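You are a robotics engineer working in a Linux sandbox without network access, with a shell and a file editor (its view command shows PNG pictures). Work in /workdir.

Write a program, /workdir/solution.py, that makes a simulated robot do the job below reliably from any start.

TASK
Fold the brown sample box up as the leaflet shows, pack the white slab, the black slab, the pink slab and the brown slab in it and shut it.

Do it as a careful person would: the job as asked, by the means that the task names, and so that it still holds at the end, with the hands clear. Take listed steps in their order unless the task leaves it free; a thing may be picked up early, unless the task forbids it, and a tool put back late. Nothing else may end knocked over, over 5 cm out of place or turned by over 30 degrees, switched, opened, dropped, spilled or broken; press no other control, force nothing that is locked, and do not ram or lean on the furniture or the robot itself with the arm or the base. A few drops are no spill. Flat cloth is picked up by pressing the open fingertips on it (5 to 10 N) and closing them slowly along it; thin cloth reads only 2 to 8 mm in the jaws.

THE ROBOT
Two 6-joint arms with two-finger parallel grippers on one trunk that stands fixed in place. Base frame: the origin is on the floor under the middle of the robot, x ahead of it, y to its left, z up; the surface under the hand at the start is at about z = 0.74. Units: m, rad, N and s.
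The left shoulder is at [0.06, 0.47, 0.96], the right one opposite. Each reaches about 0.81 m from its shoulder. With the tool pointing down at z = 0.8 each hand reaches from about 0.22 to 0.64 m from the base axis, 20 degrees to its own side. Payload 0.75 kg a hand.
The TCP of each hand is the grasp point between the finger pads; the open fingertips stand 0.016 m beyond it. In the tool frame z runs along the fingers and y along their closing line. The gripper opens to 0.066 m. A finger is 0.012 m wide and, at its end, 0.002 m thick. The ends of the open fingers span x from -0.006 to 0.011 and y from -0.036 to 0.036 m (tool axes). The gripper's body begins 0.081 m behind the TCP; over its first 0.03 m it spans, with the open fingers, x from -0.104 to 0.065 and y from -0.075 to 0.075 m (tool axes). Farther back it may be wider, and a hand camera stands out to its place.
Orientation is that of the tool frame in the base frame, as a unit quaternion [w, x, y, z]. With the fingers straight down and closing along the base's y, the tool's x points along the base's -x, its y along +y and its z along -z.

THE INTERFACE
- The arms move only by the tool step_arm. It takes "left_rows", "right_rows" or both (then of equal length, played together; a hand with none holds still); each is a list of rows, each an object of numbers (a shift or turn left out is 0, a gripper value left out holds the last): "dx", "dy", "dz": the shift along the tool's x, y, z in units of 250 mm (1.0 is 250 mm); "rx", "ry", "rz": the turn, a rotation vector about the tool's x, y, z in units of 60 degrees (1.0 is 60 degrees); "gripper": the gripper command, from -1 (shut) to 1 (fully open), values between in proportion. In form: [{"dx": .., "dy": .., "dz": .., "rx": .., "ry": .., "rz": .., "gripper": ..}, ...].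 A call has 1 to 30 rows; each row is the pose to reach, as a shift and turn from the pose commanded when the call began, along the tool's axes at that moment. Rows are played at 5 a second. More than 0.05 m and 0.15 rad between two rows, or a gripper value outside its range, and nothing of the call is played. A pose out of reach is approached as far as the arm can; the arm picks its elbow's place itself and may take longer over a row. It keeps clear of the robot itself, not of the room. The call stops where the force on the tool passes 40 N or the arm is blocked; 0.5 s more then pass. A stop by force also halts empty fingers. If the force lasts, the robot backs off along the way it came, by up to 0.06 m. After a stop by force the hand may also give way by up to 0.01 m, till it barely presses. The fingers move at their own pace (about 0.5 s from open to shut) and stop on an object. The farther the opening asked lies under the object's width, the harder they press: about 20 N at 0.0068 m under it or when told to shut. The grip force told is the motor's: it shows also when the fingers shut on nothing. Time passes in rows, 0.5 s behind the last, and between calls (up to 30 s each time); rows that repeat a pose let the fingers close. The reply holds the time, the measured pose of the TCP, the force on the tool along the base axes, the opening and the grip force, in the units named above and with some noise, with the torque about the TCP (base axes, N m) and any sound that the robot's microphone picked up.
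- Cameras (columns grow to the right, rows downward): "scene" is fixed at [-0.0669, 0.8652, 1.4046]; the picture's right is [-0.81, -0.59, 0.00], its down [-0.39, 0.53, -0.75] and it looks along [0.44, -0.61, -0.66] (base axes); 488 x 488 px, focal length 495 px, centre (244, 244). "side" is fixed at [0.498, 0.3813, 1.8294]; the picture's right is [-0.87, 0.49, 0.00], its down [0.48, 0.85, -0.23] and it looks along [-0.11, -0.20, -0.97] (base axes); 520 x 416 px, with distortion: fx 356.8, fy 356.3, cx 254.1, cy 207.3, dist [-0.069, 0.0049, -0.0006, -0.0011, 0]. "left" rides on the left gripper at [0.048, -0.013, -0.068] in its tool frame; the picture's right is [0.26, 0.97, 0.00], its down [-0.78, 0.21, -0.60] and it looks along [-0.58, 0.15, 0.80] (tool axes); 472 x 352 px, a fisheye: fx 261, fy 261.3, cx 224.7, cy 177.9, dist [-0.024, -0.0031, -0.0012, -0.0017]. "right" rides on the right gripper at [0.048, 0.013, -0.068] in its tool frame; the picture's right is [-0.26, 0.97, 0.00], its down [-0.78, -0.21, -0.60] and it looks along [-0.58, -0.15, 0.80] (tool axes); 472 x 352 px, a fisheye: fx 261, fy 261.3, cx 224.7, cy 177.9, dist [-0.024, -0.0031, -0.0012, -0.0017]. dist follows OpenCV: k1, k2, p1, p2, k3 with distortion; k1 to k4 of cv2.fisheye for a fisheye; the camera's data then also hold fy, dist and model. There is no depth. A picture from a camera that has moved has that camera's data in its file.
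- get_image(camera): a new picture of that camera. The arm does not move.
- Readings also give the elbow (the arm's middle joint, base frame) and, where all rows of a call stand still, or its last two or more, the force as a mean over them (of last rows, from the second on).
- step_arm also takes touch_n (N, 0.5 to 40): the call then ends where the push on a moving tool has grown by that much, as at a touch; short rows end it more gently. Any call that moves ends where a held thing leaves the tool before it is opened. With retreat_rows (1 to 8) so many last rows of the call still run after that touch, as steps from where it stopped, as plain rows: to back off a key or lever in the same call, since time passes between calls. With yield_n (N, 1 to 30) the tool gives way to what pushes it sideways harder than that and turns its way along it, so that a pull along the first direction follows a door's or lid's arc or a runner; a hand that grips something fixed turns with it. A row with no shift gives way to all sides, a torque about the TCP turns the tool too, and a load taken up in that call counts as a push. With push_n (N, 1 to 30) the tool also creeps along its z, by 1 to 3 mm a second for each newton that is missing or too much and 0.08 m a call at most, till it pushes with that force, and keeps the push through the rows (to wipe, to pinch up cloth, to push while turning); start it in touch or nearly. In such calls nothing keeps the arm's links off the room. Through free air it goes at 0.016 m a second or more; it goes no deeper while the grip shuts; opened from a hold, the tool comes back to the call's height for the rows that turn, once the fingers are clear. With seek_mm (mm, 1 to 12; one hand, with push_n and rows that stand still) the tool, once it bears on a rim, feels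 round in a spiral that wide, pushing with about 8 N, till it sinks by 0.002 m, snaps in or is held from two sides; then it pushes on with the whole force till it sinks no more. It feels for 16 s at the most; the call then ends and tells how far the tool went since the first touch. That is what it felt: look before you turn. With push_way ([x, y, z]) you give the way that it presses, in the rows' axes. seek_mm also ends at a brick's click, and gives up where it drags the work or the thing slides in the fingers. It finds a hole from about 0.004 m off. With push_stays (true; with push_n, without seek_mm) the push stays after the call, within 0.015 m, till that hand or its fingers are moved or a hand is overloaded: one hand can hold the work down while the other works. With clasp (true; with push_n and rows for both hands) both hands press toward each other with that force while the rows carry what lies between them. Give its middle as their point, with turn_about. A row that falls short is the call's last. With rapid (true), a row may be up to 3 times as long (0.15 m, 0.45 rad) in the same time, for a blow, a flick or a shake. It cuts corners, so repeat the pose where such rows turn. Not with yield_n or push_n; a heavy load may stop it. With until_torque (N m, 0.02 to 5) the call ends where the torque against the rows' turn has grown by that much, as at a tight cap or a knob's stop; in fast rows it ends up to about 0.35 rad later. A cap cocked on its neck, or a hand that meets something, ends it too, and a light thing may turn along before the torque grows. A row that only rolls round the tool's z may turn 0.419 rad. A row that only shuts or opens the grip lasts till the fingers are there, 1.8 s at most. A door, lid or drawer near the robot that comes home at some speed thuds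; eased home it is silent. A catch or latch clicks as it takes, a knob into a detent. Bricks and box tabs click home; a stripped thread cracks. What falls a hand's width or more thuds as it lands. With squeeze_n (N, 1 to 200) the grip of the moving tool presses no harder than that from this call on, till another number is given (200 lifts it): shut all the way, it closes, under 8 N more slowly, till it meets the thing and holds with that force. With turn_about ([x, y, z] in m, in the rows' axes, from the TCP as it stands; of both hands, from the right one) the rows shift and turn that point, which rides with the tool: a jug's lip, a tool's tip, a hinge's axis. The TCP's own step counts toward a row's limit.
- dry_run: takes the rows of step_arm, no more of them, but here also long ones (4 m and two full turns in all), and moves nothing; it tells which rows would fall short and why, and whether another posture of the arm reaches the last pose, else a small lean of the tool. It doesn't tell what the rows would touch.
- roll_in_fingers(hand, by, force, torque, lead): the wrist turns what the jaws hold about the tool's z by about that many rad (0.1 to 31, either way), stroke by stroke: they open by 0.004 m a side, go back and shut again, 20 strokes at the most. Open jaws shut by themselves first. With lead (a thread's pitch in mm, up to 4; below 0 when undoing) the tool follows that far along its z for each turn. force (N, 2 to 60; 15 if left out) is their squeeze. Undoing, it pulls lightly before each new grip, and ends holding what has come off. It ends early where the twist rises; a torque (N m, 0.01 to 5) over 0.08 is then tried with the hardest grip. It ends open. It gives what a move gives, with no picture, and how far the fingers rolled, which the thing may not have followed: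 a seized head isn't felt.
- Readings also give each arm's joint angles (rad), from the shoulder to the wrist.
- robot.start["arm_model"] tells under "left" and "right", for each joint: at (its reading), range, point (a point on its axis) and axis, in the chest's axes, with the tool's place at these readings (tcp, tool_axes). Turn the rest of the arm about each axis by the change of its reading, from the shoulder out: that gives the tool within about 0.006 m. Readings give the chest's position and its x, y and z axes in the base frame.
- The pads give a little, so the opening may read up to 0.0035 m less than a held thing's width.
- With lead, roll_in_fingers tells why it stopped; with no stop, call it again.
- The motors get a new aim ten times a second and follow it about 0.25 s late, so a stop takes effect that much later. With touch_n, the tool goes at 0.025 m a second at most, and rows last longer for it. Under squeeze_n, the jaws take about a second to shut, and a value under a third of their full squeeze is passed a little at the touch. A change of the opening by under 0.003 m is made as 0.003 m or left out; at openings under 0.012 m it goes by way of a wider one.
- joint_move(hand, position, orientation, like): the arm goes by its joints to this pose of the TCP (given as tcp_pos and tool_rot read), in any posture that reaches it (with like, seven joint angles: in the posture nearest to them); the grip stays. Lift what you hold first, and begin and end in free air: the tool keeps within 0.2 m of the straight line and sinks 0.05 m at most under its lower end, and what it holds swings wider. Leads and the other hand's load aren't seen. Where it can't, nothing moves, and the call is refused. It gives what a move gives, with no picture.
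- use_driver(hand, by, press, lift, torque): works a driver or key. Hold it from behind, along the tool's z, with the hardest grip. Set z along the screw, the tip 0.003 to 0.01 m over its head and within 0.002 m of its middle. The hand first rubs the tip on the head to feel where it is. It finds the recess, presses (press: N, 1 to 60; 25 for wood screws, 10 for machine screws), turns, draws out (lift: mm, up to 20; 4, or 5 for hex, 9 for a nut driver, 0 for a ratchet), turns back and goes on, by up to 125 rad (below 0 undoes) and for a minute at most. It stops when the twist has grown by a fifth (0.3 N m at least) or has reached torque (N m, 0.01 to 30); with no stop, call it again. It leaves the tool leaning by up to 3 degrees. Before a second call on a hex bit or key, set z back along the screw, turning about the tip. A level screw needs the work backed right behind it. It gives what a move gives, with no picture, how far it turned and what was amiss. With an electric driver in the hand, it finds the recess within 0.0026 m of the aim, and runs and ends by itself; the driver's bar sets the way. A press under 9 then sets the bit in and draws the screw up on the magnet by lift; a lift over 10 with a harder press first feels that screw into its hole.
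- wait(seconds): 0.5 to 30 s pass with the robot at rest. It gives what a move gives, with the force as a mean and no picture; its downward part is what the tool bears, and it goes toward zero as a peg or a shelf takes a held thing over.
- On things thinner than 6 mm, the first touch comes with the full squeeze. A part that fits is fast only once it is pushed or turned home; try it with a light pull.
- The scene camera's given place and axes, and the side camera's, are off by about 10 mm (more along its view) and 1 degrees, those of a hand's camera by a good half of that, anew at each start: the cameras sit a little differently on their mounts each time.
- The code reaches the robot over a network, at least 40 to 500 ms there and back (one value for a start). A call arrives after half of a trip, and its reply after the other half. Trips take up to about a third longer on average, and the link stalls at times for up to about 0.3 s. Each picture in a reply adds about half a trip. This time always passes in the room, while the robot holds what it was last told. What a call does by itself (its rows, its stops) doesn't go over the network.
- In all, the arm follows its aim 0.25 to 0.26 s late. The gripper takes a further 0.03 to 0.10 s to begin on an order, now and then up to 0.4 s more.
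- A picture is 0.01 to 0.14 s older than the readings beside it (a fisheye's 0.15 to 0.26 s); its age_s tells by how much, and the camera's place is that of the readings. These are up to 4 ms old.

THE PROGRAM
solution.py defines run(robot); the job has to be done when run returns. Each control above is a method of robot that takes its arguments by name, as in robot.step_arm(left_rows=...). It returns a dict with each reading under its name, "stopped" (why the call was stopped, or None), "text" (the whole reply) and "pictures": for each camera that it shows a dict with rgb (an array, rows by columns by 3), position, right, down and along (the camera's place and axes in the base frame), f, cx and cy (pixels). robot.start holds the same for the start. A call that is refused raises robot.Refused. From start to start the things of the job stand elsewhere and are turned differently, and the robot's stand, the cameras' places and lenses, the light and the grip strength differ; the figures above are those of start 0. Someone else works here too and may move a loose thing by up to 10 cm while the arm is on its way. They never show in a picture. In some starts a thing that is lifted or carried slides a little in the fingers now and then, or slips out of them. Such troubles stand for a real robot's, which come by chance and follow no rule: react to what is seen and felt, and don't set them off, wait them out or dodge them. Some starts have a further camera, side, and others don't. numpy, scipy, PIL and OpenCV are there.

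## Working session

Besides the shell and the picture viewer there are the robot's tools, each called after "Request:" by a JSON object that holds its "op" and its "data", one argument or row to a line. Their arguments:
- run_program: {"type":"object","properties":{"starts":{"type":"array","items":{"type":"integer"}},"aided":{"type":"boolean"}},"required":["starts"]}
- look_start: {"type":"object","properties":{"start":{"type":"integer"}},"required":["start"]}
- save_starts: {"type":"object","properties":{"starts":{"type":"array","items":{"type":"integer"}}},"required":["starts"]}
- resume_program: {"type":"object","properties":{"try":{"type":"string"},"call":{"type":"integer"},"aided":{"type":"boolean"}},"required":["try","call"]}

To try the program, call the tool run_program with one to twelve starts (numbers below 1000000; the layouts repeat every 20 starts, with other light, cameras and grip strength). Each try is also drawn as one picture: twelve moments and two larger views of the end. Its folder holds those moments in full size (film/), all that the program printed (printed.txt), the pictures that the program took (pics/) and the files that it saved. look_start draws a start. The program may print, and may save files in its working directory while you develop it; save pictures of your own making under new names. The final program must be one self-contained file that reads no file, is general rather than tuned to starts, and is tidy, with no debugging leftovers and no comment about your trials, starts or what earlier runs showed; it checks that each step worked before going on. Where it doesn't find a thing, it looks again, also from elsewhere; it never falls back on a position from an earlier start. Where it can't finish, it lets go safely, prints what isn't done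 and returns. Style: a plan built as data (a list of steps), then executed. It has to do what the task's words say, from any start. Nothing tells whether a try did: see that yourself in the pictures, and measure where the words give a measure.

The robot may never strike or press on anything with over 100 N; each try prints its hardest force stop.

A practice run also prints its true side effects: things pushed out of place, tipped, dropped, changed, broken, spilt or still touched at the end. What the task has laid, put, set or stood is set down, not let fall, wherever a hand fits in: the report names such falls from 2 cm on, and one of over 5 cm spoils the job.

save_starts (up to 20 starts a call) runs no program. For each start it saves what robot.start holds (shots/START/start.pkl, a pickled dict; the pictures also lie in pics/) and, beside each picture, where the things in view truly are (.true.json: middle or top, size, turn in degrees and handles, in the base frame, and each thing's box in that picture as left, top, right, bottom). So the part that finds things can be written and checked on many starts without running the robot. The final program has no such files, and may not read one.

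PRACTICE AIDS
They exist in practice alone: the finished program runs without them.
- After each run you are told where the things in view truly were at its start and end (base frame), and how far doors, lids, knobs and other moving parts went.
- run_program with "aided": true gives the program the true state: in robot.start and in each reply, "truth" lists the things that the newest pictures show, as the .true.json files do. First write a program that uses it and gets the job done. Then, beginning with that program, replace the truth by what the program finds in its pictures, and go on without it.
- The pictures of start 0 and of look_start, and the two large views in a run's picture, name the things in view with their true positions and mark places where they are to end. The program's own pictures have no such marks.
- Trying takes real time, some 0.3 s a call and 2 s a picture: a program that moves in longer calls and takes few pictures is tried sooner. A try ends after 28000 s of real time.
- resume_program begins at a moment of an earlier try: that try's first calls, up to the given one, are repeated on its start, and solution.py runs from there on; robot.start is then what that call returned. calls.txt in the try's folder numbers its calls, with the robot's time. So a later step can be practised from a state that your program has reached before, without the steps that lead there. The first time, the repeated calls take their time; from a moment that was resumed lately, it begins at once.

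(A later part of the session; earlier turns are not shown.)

```bash
cd /workdir; ls src dev; wc -l src/*.py
```

```text
dev:
007_start11.pkl
007_start4.pkl
all.py
armerr.py
armfit.py
avg.npz
b.py
b.sh
cam.py
chroma.py
dry.py
exp.py
exp_a.py
exp_b.py
exp_c.py
exp_d.py
exp_e.py
exp_f.py
exp_fric.py
exp_g.py
explib.py
fingfit.py
kin.py
lg.py
m.py
motion.py
motion_old.py
outline.py
parts.txt
prim.py
t_cal.py
t_fold.py
t_start.py
t_top.py
vis0.py
vision.py

src:
a_kin.py
b.py
b_motion.py
c_box.py
d_vision.py
dev.py
f_scripts.py
g_work.py
lib.py
mk.sh
t_all.py
t_dry.py
t_first.py
x_exp.py
x_run.py
x_seq.py
  130 src/a_kin.py
   12 src/b.py
  216 src/b_motion.py
  116 src/c_box.py
  238 src/d_vision.py
   66 src/dev.py
  237 src/f_scripts.py
  169 src/g_work.py
   15 src/lib.py
   25 src/t_all.py
   20 src/t_dry.py
    6 src/t_first.py
   51 src/x_exp.py
   35 src/x_run.py
   12 src/x_seq.py
 1348 total
```

```bash
cd /workdir/src; cat a_kin.py b_motion.py c_box.py
```

```text
"""Folds the sample box as its leaflet shows, packs the four slabs and shuts the lid.

The left hand does the folding; the right hand brings each slab within its reach. The job is a list of steps (PLAN).
Each step is a script of moves, worked out from a model of the box that is fitted to the hand camera's pictures, and
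each is checked in new pictures before the next begins. Lengths are in m; the angles of creases are in degrees.
"""
import math
import re
from collections import Counter, namedtuple
from functools import partial
from itertools import product
from types import SimpleNamespace

import cv2
import numpy as np
from scipy.ndimage import gaussian_filter1d, minimum_filter1d
from scipy.optimize import least_squares
from scipy.spatial.transform import Rotation

EX, EY, EZ = np.eye(3)
NONE = np.zeros(3)
HANDS = ("left", "right")
TABLE = 0.740


class Failed(Exception):
    """A try at a step went wrong."""


# ---------------------------------------------------------------- geometry

def rot(v):
    return Rotation.from_rotvec(v).as_matrix()


def rotvec(R):
    return Rotation.from_matrix(R).as_rotvec()


def turn(axis, degrees):
    return rot(np.asarray(axis, float) * math.radians(degrees))


def Rx(a):
    c, s = math.cos(a), math.sin(a)
    return np.array([[1, 0, 0], [0, c, -s], [0, s, c]])


def Ry(a):
    c, s = math.cos(a), math.sin(a)
    return np.array([[c, 0, s], [0, 1, 0], [-s, 0, c]])


def Rz(a):
    c, s = math.cos(a), math.sin(a)
    return np.array([[c, -s, 0], [s, c, 0], [0, 0, 1]])


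def unit(v):
    return np.asarray(v, float) / np.linalg.norm(v)


def flat(xy, z=0.0):
    return np.array([xy[0], xy[1], z])


def wrapped(angle, period=2 * math.pi):
    return (angle + period / 2) % period - period / 2


# ---------------------------------------------------------------- the arms' kinematics

SHOULDER = {"left": np.array([0.06, 0.47, 0.96]), "right": np.array([0.06, -0.47, 0.96])}
SIGNS = {"left": np.array([-1, 1, 1, -1, 1, -1]), "right": np.array([1, 1, 1, 1, 1, 1])}
UPPER, FORE, HAND, CRANK = 0.3059, 0.300, 0.1997, 0.1959
LIMITS = np.array([[-3.05, 3.05], [-1.81, 1.22], [0.04, 3.10], [-3.05, 3.05], [-1.83, 2.19], [-3.05, 3.05]])


def chain(hand, q):
    """TCP place, tool axes, and the joints' points and axes; q: six angles in the right arm's signs."""
    R1 = Rz(q[0])
    shoulder = SHOULDER[hand]
    elbow = shoulder + R1 @ Ry(q[1] + CRANK)[:, 2] * UPPER
    R3 = R1 @ Ry(q[1] + q[2])
    wrist = elbow + R3[:, 2] * FORE
    R4 = R3 @ Rz(q[3])
    R6 = R4 @ Ry(q[4]) @ Rz(q[5])
    points = np.array([shoulder, shoulder, elbow, wrist, wrist, wrist])
    axes = np.array([EZ, R1[:, 1], R1[:, 1], R3[:, 2], R4[:, 1], R6[:, 2]])
    return wrist + R6[:, 2] * HAND, R6, points, axes


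def fk(hand, q):
    return chain(hand, q)[:2]


def jacobian(hand, q):
    p, _, points, axes = chain(hand, q)
    return np.vstack([np.cross(axes, p - points).T, axes.T])


def ik(hand, p, R):
    """The two elbow-up postures that give a pose, whatever the joints' ranges; none if it is too far away."""
    w = p - R[:, 2] * HAND - SHOULDER[hand]
    d = np.linalg.norm(w)
    if not 0.1 < d < UPPER + FORE - 0.002:
        return []
    q0 = math.atan2(w[1], w[0])
    lean = math.atan2(math.hypot(w[0], w[1]), w[2])
    q1 = lean - math.acos((UPPER ** 2 + d * d - FORE ** 2) / (2 * UPPER * d)) - CRANK
    q2 = math.pi - math.acos((UPPER ** 2 + FORE ** 2 - d * d) / (2 * UPPER * FORE)) + CRANK
    M = (Rz(q0) @ Ry(q1 + q2)).T @ R
    q4 = math.atan2(math.hypot(M[0, 2], M[1, 2]), M[2, 2])
    q3, q5 = math.atan2(M[1, 2], M[0, 2]), math.atan2(M[2, 1], -M[2, 0])
    return [np.array([q0, q1, q2, q3, q4, q5]),
            np.array([q0, q1, q2, wrapped(q3 + math.pi), -q4, wrapped(q5 + math.pi)])]


def leeway(q):
    """How far the postures keep from the ends of the joints' ranges."""
    return np.minimum(q - LIMITS[:, 0], LIMITS[:, 1] - q).min()


def joints_of(reply, hand):
    return np.delete(np.array(reply[hand + "_joint angles"], float), 2) * SIGNS[hand]


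def pose_of(reply, hand):
    w, x, y, z = reply[hand + "_tool_rot"]
    return np.array(reply[hand + "_tcp_pos"], float), Rotation.from_quat([x, y, z, w]).as_matrix()


# ---------------------------------------------------------------- moving

TIP, TIP_X, OPEN = 0.016, 0.0027, 0.066
SAG = np.array([0.0005, -0.019, -0.006, 0.0, 0.0, 0.0])
FRICTION = np.array([0.003, 0.0165, 0.0085, 0.0033, 0.0045, 0.0038])
STIFFNESS = np.array([80.0, 180.0, 330.0, 20.0, 50.0, 20.0])
ROW_KEYS = ("dx", "dy", "dz", "rx", "ry", "rz")
FINGERS = np.array([(TIP_X, y, TIP) for y in (-0.003, 0.003)] + list(product((-0.02, 0.025), (-0.021, 0.021), [-0.04])))
GRIPPER = np.array([(0.06, 0, -0.06)] + list(product((-0.104, 0.065), (-0.075, 0.075), (-0.081, -0.111))))
NEAREST_X, PLATFORM_TOP, FARTHEST_X = 0.188, 0.868, 0.575

# A pose of the tool, with the jaws' gap and the force that the fingertips are to press down with.
Pose = namedtuple("Pose", "p R gap press", defaults=(0.0,))
# Poses to pass through: the longest step and turn per row, the squeeze, whether the jaws are to wait for the arm,
# and the range that the gap has to lie in afterwards.
Move = namedtuple("Move", "path step turn squeeze in_step holds", defaults=(0.025, 0.11, 200, False, None))
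Row = namedtuple("Row", "q gap press side command")


def between(a, b, step, angle):
    """Poses from a to b, without a."""
    w = rotvec(b.R @ a.R.T)
    n = max(1, math.ceil(max(np.linalg.norm(b.p - a.p) / step, np.linalg.norm(w) / angle,
                             abs(b.press - a.press) / 5) - 1e-6))
    return [Pose(a.p + (b.p - a.p) * s, rot(w * s) @ a.R, a.gap + (b.gap - a.gap) * s,
                 a.press + (b.press - a.press) * s) for s in np.arange(1, n + 1) / n]


def hull(pose):
    """Points round the gripper, the two fingertips first."""
    return np.vstack([FINGERS + np.sign(FINGERS) * EY * pose.gap / 2, GRIPPER]) @ pose.R.T + pose.p


def on_platform(pose):
    """How far the gripper would reach into the robot's own platform."""
    x, _, z = hull(pose).T
    return max(0, np.max(np.minimum(NEAREST_X - x, PLATFORM_TOP - z)))


def cramped(pose):
    """How far the gripper would reach into the table, or into where the leaflet may stand."""
    x, y, z = hull(pose).T
    return max(0, TABLE + 0.003 - z[2:].min(), np.max(np.minimum(x - FARTHEST_X - 0.35 * (z - TABLE), y + 0.03)))


class Arm:
    """One arm's aim, and the command that makes its soft joints come to rest on that aim."""

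    def __init__(self, hand, reply, world):
        self.hand, self.world = hand, world
        self.read(reply)
        self.bias, self.fix = np.zeros(6), (np.eye(3), NONE)
        self.last = self.row(Row(self.q, self.gap, 0.0, np.zeros(6), None), self.q, self.gap, 0.0)

    def read(self, reply):
        self.q = joints_of(reply, self.hand)
        self.gap = reply[self.hand + "_finger_gap"]

    def pose_at(self, q, gap, press=0.0):
        """Where the tool truly is when the joints read q."""
        error = self.world.x[self.hand]
        p, R = fk(self.hand, q + error[:6])
        return Pose(self.fix[0] @ (p + error[6:]) + self.fix[1], self.fix[0] @ R, gap, press)

    @property
    def aim(self):
        return self.pose_at(*self.last[:3])

    def postures(self, pose):
        error = self.world.x[self.hand]
        return [q - error[:6] for q in ik(self.hand, self.fix[0].T @ (pose.p - self.fix[1]) - error[6:],
                                          self.fix[0].T @ pose.R)]

    def solve(self, pose, near):
        q = min(self.postures(pose), key=lambda q: np.sum(wrapped(q - near) ** 2), default=None)
        if q is None:
            raise Failed("the %s hand cannot reach %s" % (self.hand, pose.p.round(3)))
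        return near + wrapped(q - near)

    def bend(self, pose, q):
        """The joints that come nearest to the pose with the forearm's roll as it is in q."""
        q, free, weight = q.copy(), [0, 1, 2, 4, 5], np.array([100.0] * 3 + [1.0] * 3)
        for _ in range(5):
            here = self.pose_at(q, pose.gap)
            miss = np.r_[pose.p - here.p, rotvec(pose.R @ here.R.T)] * weight
            q[free] += np.linalg.lstsq(jacobian(self.hand, q)[:, free] * weight[:, None], miss, rcond=None)[0]
        return q

    def follow(self, poses, start):
        """The joints along the poses; where the wrist comes straight, it passes through instead of whirling."""
        qs = [start]
        for pose in poses:
            qs.append(self.solve(pose, qs[-1]))
        bends = np.array(qs)[:, 4]
        if np.abs(bends).min() > 0.13 and bends[0] * bends[-1] > 0:
            return qs[1:]
        end = min(self.postures(poses[-1]), key=lambda q: abs(wrapped(q[3] - start[3])))
        roll = wrapped(end[3] - start[3]) * np.clip(abs(end[4]) / 0.1 - 1, 0, 1)
        share = np.cumsum([np.linalg.norm(a[:3] - b[:3]) + 1e-6 for a, b in zip(qs, qs[1:])])
        qs = [start]
        for pose, s in zip(poses, share / share[-1]):
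            qs.append(self.bend(pose, np.r_[qs[-1][:3], start[3] + roll * s, qs[-1][4:]]))
        return qs[1:]

    def track(self, move, pose, q):
        """The poses and joints of a move's rows, spaced more closely if a joint would have to hurry."""
        def spaced(factor):
            poses = [p for a, b in zip([pose] + move.path, move.path)
                     for p in between(a, b, move.step / factor, move.turn / factor)]
            return poses, self.follow(poses, q)

        poses, qs = spaced(1)
        hurry = np.abs(np.diff([q] + qs, axis=0)).max() / 0.25
        return (poses, qs) if hurry < 1 else spaced(min(4, 2 * hurry))

    def awkwardness(self, moves, start):
        """How badly the moves suit the arm when it begins them in this posture."""
        poses, qs = [moves[0].path[0]], [start]
        try:
            for move in moves:
                more_poses, more_qs = self.track(move, poses[-1], qs[-1])
                poses, qs = poses + more_poses, qs + more_qs
        except Failed:
            return math.inf
        qs = np.array(qs)
        if leeway(qs) < 0.03:
            return math.inf
        astray = max(np.linalg.norm(self.pose_at(q, 0).R - pose.R) for q, pose in zip(qs, poses))
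        barred = max(on_platform(Pose(*fk(self.hand, q), pose.gap)) for q, pose in zip(qs, poses))
        return (2000 * barred + 100 * max(map(cramped, poses)) + 10 * astray + 5 * max(0, 0.3 - leeway(qs))
                + 2 * max(0, 0.35 - np.abs(qs[:, 4]).min()) + 5 * max(0, 0.5 - qs[:, 2].min())
                + 0.2 * np.abs(qs[:, 3]).max() + 0.1 * np.abs(qs[:, 5]).max())

    def easiest(self, scripts):
        """The awkwardness, index and first posture of the list of moves that suits the arm best."""
        options = [(self.awkwardness(moves, q), i, q)
                   for i, moves in enumerate(scripts) for q in self.postures(moves[0].path[0])]
        return min(options, key=lambda option: option[0], default=(math.inf, None, None))

    def row(self, last, q, gap, press):
        side = np.clip(last.side + (q - last.q) / 0.002, -1, 1)
        load = jacobian(self.hand, q).T @ np.r_[-EZ, np.cross(fk(self.hand, q)[1][:, 2] * TIP, -EZ)] * press
        return Row(q, gap, press, side, fk(self.hand, q + SAG + FRICTION * side + self.bias + load / STIFFNESS))

    def rows(self, move):
        rows = [self.last]
        for pose, q in zip(*self.track(move, self.aim, self.last.q)):
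            old = rows[-1]
            for count in range(max(1, math.ceil(np.abs(q - old.q).max() / 0.25)), 100):
                new = [old]
                for s in np.arange(1, count + 1) / count:
                    new.append(self.row(new[-1], *(a + (b - a) * s for a, b in zip(old, (q, pose.gap, pose.press)))))
                if all(np.linalg.norm(a.command[0] - b.command[0]) < 0.04
                       and np.linalg.norm(rotvec(a.command[1] @ b.command[1].T)) < 0.14 for a, b in zip(new, new[1:])):
                    break
            rows += new[1:]
        if move.in_step:
            return [row._replace(gap=before.gap) for before, row in zip(rows, rows[1:] + rows[-1:])]
        return rows[1:]

    def trim(self, gain=0.8):
        """In free air: learns what is left between aim and reading."""
        self.bias = self.bias + gain * np.clip(self.last.q - self.q, -0.04, 0.04) * (np.abs(self.last.side) > 0.9)


class Body:
    """Moves the arms."""

    def __init__(self, robot, world):
        self.robot, self.reply = robot, robot.start
        self.arms = {hand: Arm(hand, robot.start, world) for hand in HANDS}

    def call(self, control, **arguments):
        try:
            self.reply = getattr(self.robot, control)(**arguments)
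        except self.robot.Refused as refusal:
            raise Failed(str(refusal))
        for arm in self.arms.values():
            arm.read(self.reply)
        return self.reply

    def play(self, hand, move):
        """Makes the move; it has failed if the arm is stopped or the jaws do not hold what they should."""
        arm = self.arms[hand]
        rows, restarts = arm.rows(move), 0
        while rows:
            p0, R0 = arm.last.command
            part = [dict(zip(ROW_KEYS, np.r_[R0.T @ (p - p0) / 0.25, rotvec(R0.T @ R) / math.radians(60)].tolist()),
                         gripper=float(np.clip(2 * gap / OPEN - 1, -1, 1))) for _, gap, _, _, (p, R) in rows[:30]]
            reply = self.call("step_arm", squeeze_n=move.squeeze, **{hand + "_rows": part})
            short = re.search(r"out of reach.*", reply["text"])
            trouble = reply["stopped"] or (short and short.group(0))
            found = re.search(r"row (\d+)", reply["stopped"] or "")
            done = min(int(found.group(1)), len(part)) if found else len(part)
            arm.last, rows = rows[done - 1], rows[done - bool(trouble):]
            if trouble:
                arm.last = arm.last._replace(q=arm.q, press=0.0, command=pose_of(reply, hand))
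                restarts += 1
                if move.holds or "left the tool" not in trouble or restarts > 4:
                    raise Failed(trouble)
        if move.holds and not move.holds[0] < arm.gap < move.holds[1]:
            raise Failed("the %s hand's jaws stand at %.1f mm" % (hand, arm.gap * 1000))

    def travel(self, hand, q):
        """Goes through free air to a posture, straight in the joints."""
        arm = self.arms[hand]
        row = arm.row(arm.last, q, arm.last.gap, 0.0)
        reply = self.call("joint_move", hand=hand, position=row.command[0].tolist(),
                          orientation=np.roll(Rotation.from_matrix(row.command[1]).as_quat(), 1).tolist(),
                          like=np.insert(q * SIGNS[hand], 2, 0).tolist())
        arm.last = row
        if reply["stopped"] or np.abs(wrapped(arm.q - q)).max() > 0.3:
            arm.last = row._replace(q=arm.q, command=pose_of(reply, hand) if reply["stopped"] else row.command)
            raise Failed(reply["stopped"] or "the %s arm took another posture" % hand)


# ---------------------------------------------------------------- the blank

CARD = 0.003


def both(half):
    return half + [(-x, y) for x, y in half[::-1]]


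def build_panels():
    """name: (parent, a point of its crease, the way out from the crease, outline), all in the flat blank."""
    panels = {
        "base": (None, (0, 0), (0, 1), both([(.0915, -.0965), (.0915, .0965)])),
        "front": ("base", (0, -.0965), (0, -1), both([(.0915, -.1476), (.0915, -.0965)])),
        "rim": ("front", (0, -.1476), (0, -1), both([(.088, -.1544), (.088, -.1476)])),
        "inner": ("rim", (0, -.1544), (0, -1), both([(.085, -.2035), (.0865, -.1544)])),
        "back": ("base", (0, .0965), (0, 1), both([(.088, .0965), (.088, .147)])),
        "lid": ("back", (0, .147), (0, 1), both([(.0868, .147), (.0868, .3295)])),
        "flap": ("lid", (0, .3295), (0, 1), both([(.082, .3295), (.070, .373)])),
    }
    for mark, s in (("+", 1), ("-", -1)):
        def mine(outline, t=1):
            return [(s * x, t * y) for x, y in outline][::s * t]
        panels["side" + mark] = ("base", (s * .0915, 0), (s, 0),
                                 mine([(.0915, -.0933), (.1418, -.0933), (.1418, .0933), (.0915, .0933)]))
        for name, t in (("front ear", -1), ("back ear", 1)):
            panels[name + mark] = ("side" + mark, (s * .117, t * .0933), (0, t),
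                                   mine([(.095, .0933), (.140, .0933), (.140, .135), (.130, .152), (.095, .152)], t))
        panels["wing" + mark] = ("lid", (s * .0868, .24), (s, 0),
                                 mine([(.0868, .153), (.106, .162), (.120, .178), (.130, .200), (.130, .3075),
                                       (.0868, .3245)]))
    return panels


PANELS = build_panels()
NAMES = list(PANELS)
CREASES = NAMES[1:]


def fold(place, angles):
    """For each panel (R, t) that takes a point of the flat blank's middle plane to where it is now."""
    frames = {"base": (Rz(place[2]), np.array([place[0], place[1], TABLE + CARD / 2]))}
    for name in CREASES:
        parent, point, out, _ = PANELS[name]
        turn = Rx(angles[name] * out[1]) if out[1] else Ry(-angles[name] * out[0])
        R, t = frames[parent]
        frames[name] = (R @ turn, t + R @ (flat(point) - turn @ flat(point)))
    return frames


class Shape:
    """The box at a place (x, y, turn) with its creases at given angles. Its own Y points to the lid."""

    def __init__(self, place, angles):
        self.place, self.angles = np.array(place, float), dict(angles)
        self.frames = fold(place, {name: math.radians(angle) for name, angle in angles.items()})

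    def changed(self, angles=(), place=None):
        return Shape(self.place if place is None else place, {**self.angles, **dict(angles)})

    def way(self, X, Y, Z=0.0):
        return Rz(self.place[2]) @ np.array([X, Y, Z], float)

    def point(self, X, Y, Z=0.0):
        return flat(self.place, TABLE) + self.way(X, Y, Z)

    def on(self, name, spot):
        R, t = self.frames[name]
        return R @ flat(spot) + t

    def crease(self, name):
        """A point of the crease, and the axis that folds it further."""
        parent, point, out, _ = PANELS[name]
        return self.on(parent, point), self.frames[parent][0] @ np.cross(flat(out), EZ)


def edge_marks(spacing=0.007):
    """Points along all cuts and creases: place, direction, panel, and whether it is on a crease."""
    def on_crease(name, a, b):
        _, point, out, _ = PANELS[name]
        return all(abs(np.dot(np.subtract(c, point), out)) < 1e-4 for c in (a, b))

    marks = []
    for index, (name, (parent, _, _, outline)) in enumerate(PANELS.items()):
        for a, b in zip(outline, outline[1:] + outline[:1]):
            if any(PANELS[child][0] == name and on_crease(child, a, b) for child in CREASES):
                continue
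            count = int(math.dist(a, b) / spacing)
            for i in range(count):
                marks.append((flat(a) + (flat(b) - flat(a)) * (i + 0.5) / count, unit(flat(b) - flat(a)), index,
                              parent is not None and on_crease(name, a, b)))
    return [np.array(column) for column in zip(*marks)]


MARK, MARK_ALONG, MARK_PANEL, MARK_CREASE = edge_marks()


def carry(frames, points, directions=False):
    R, t = (np.array(part)[MARK_PANEL] for part in zip(*(frames[name] for name in NAMES)))
    return np.einsum("nij,nj->ni", R, points) + (0 if directions else t)


def first_hit(frames, eye, points):
    """How far along the way from the eye to each point (1 at the point) a panel comes first."""
    nearest = np.full(len(points), np.inf)
    for name, (R, t) in frames.items():
        start, way = (eye - t) @ R, (points - eye) @ R
        share = -start[2] / np.where(np.abs(way[:, 2]) < 1e-9, 1e-9, way[:, 2])
        spot = start[:2] + way[:, :2] * share[:, None]
        corners = np.array(PANELS[name][3])
        side, off = np.roll(corners, -1, 0) - corners, spot[:, None] - corners
        inside = np.all(side[:, 0] * off[..., 1] - side[:, 1] * off[..., 0] >= 0, axis=1) & (share > 0)
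        nearest = np.where(inside, np.minimum(nearest, share), nearest)
    return nearest
```

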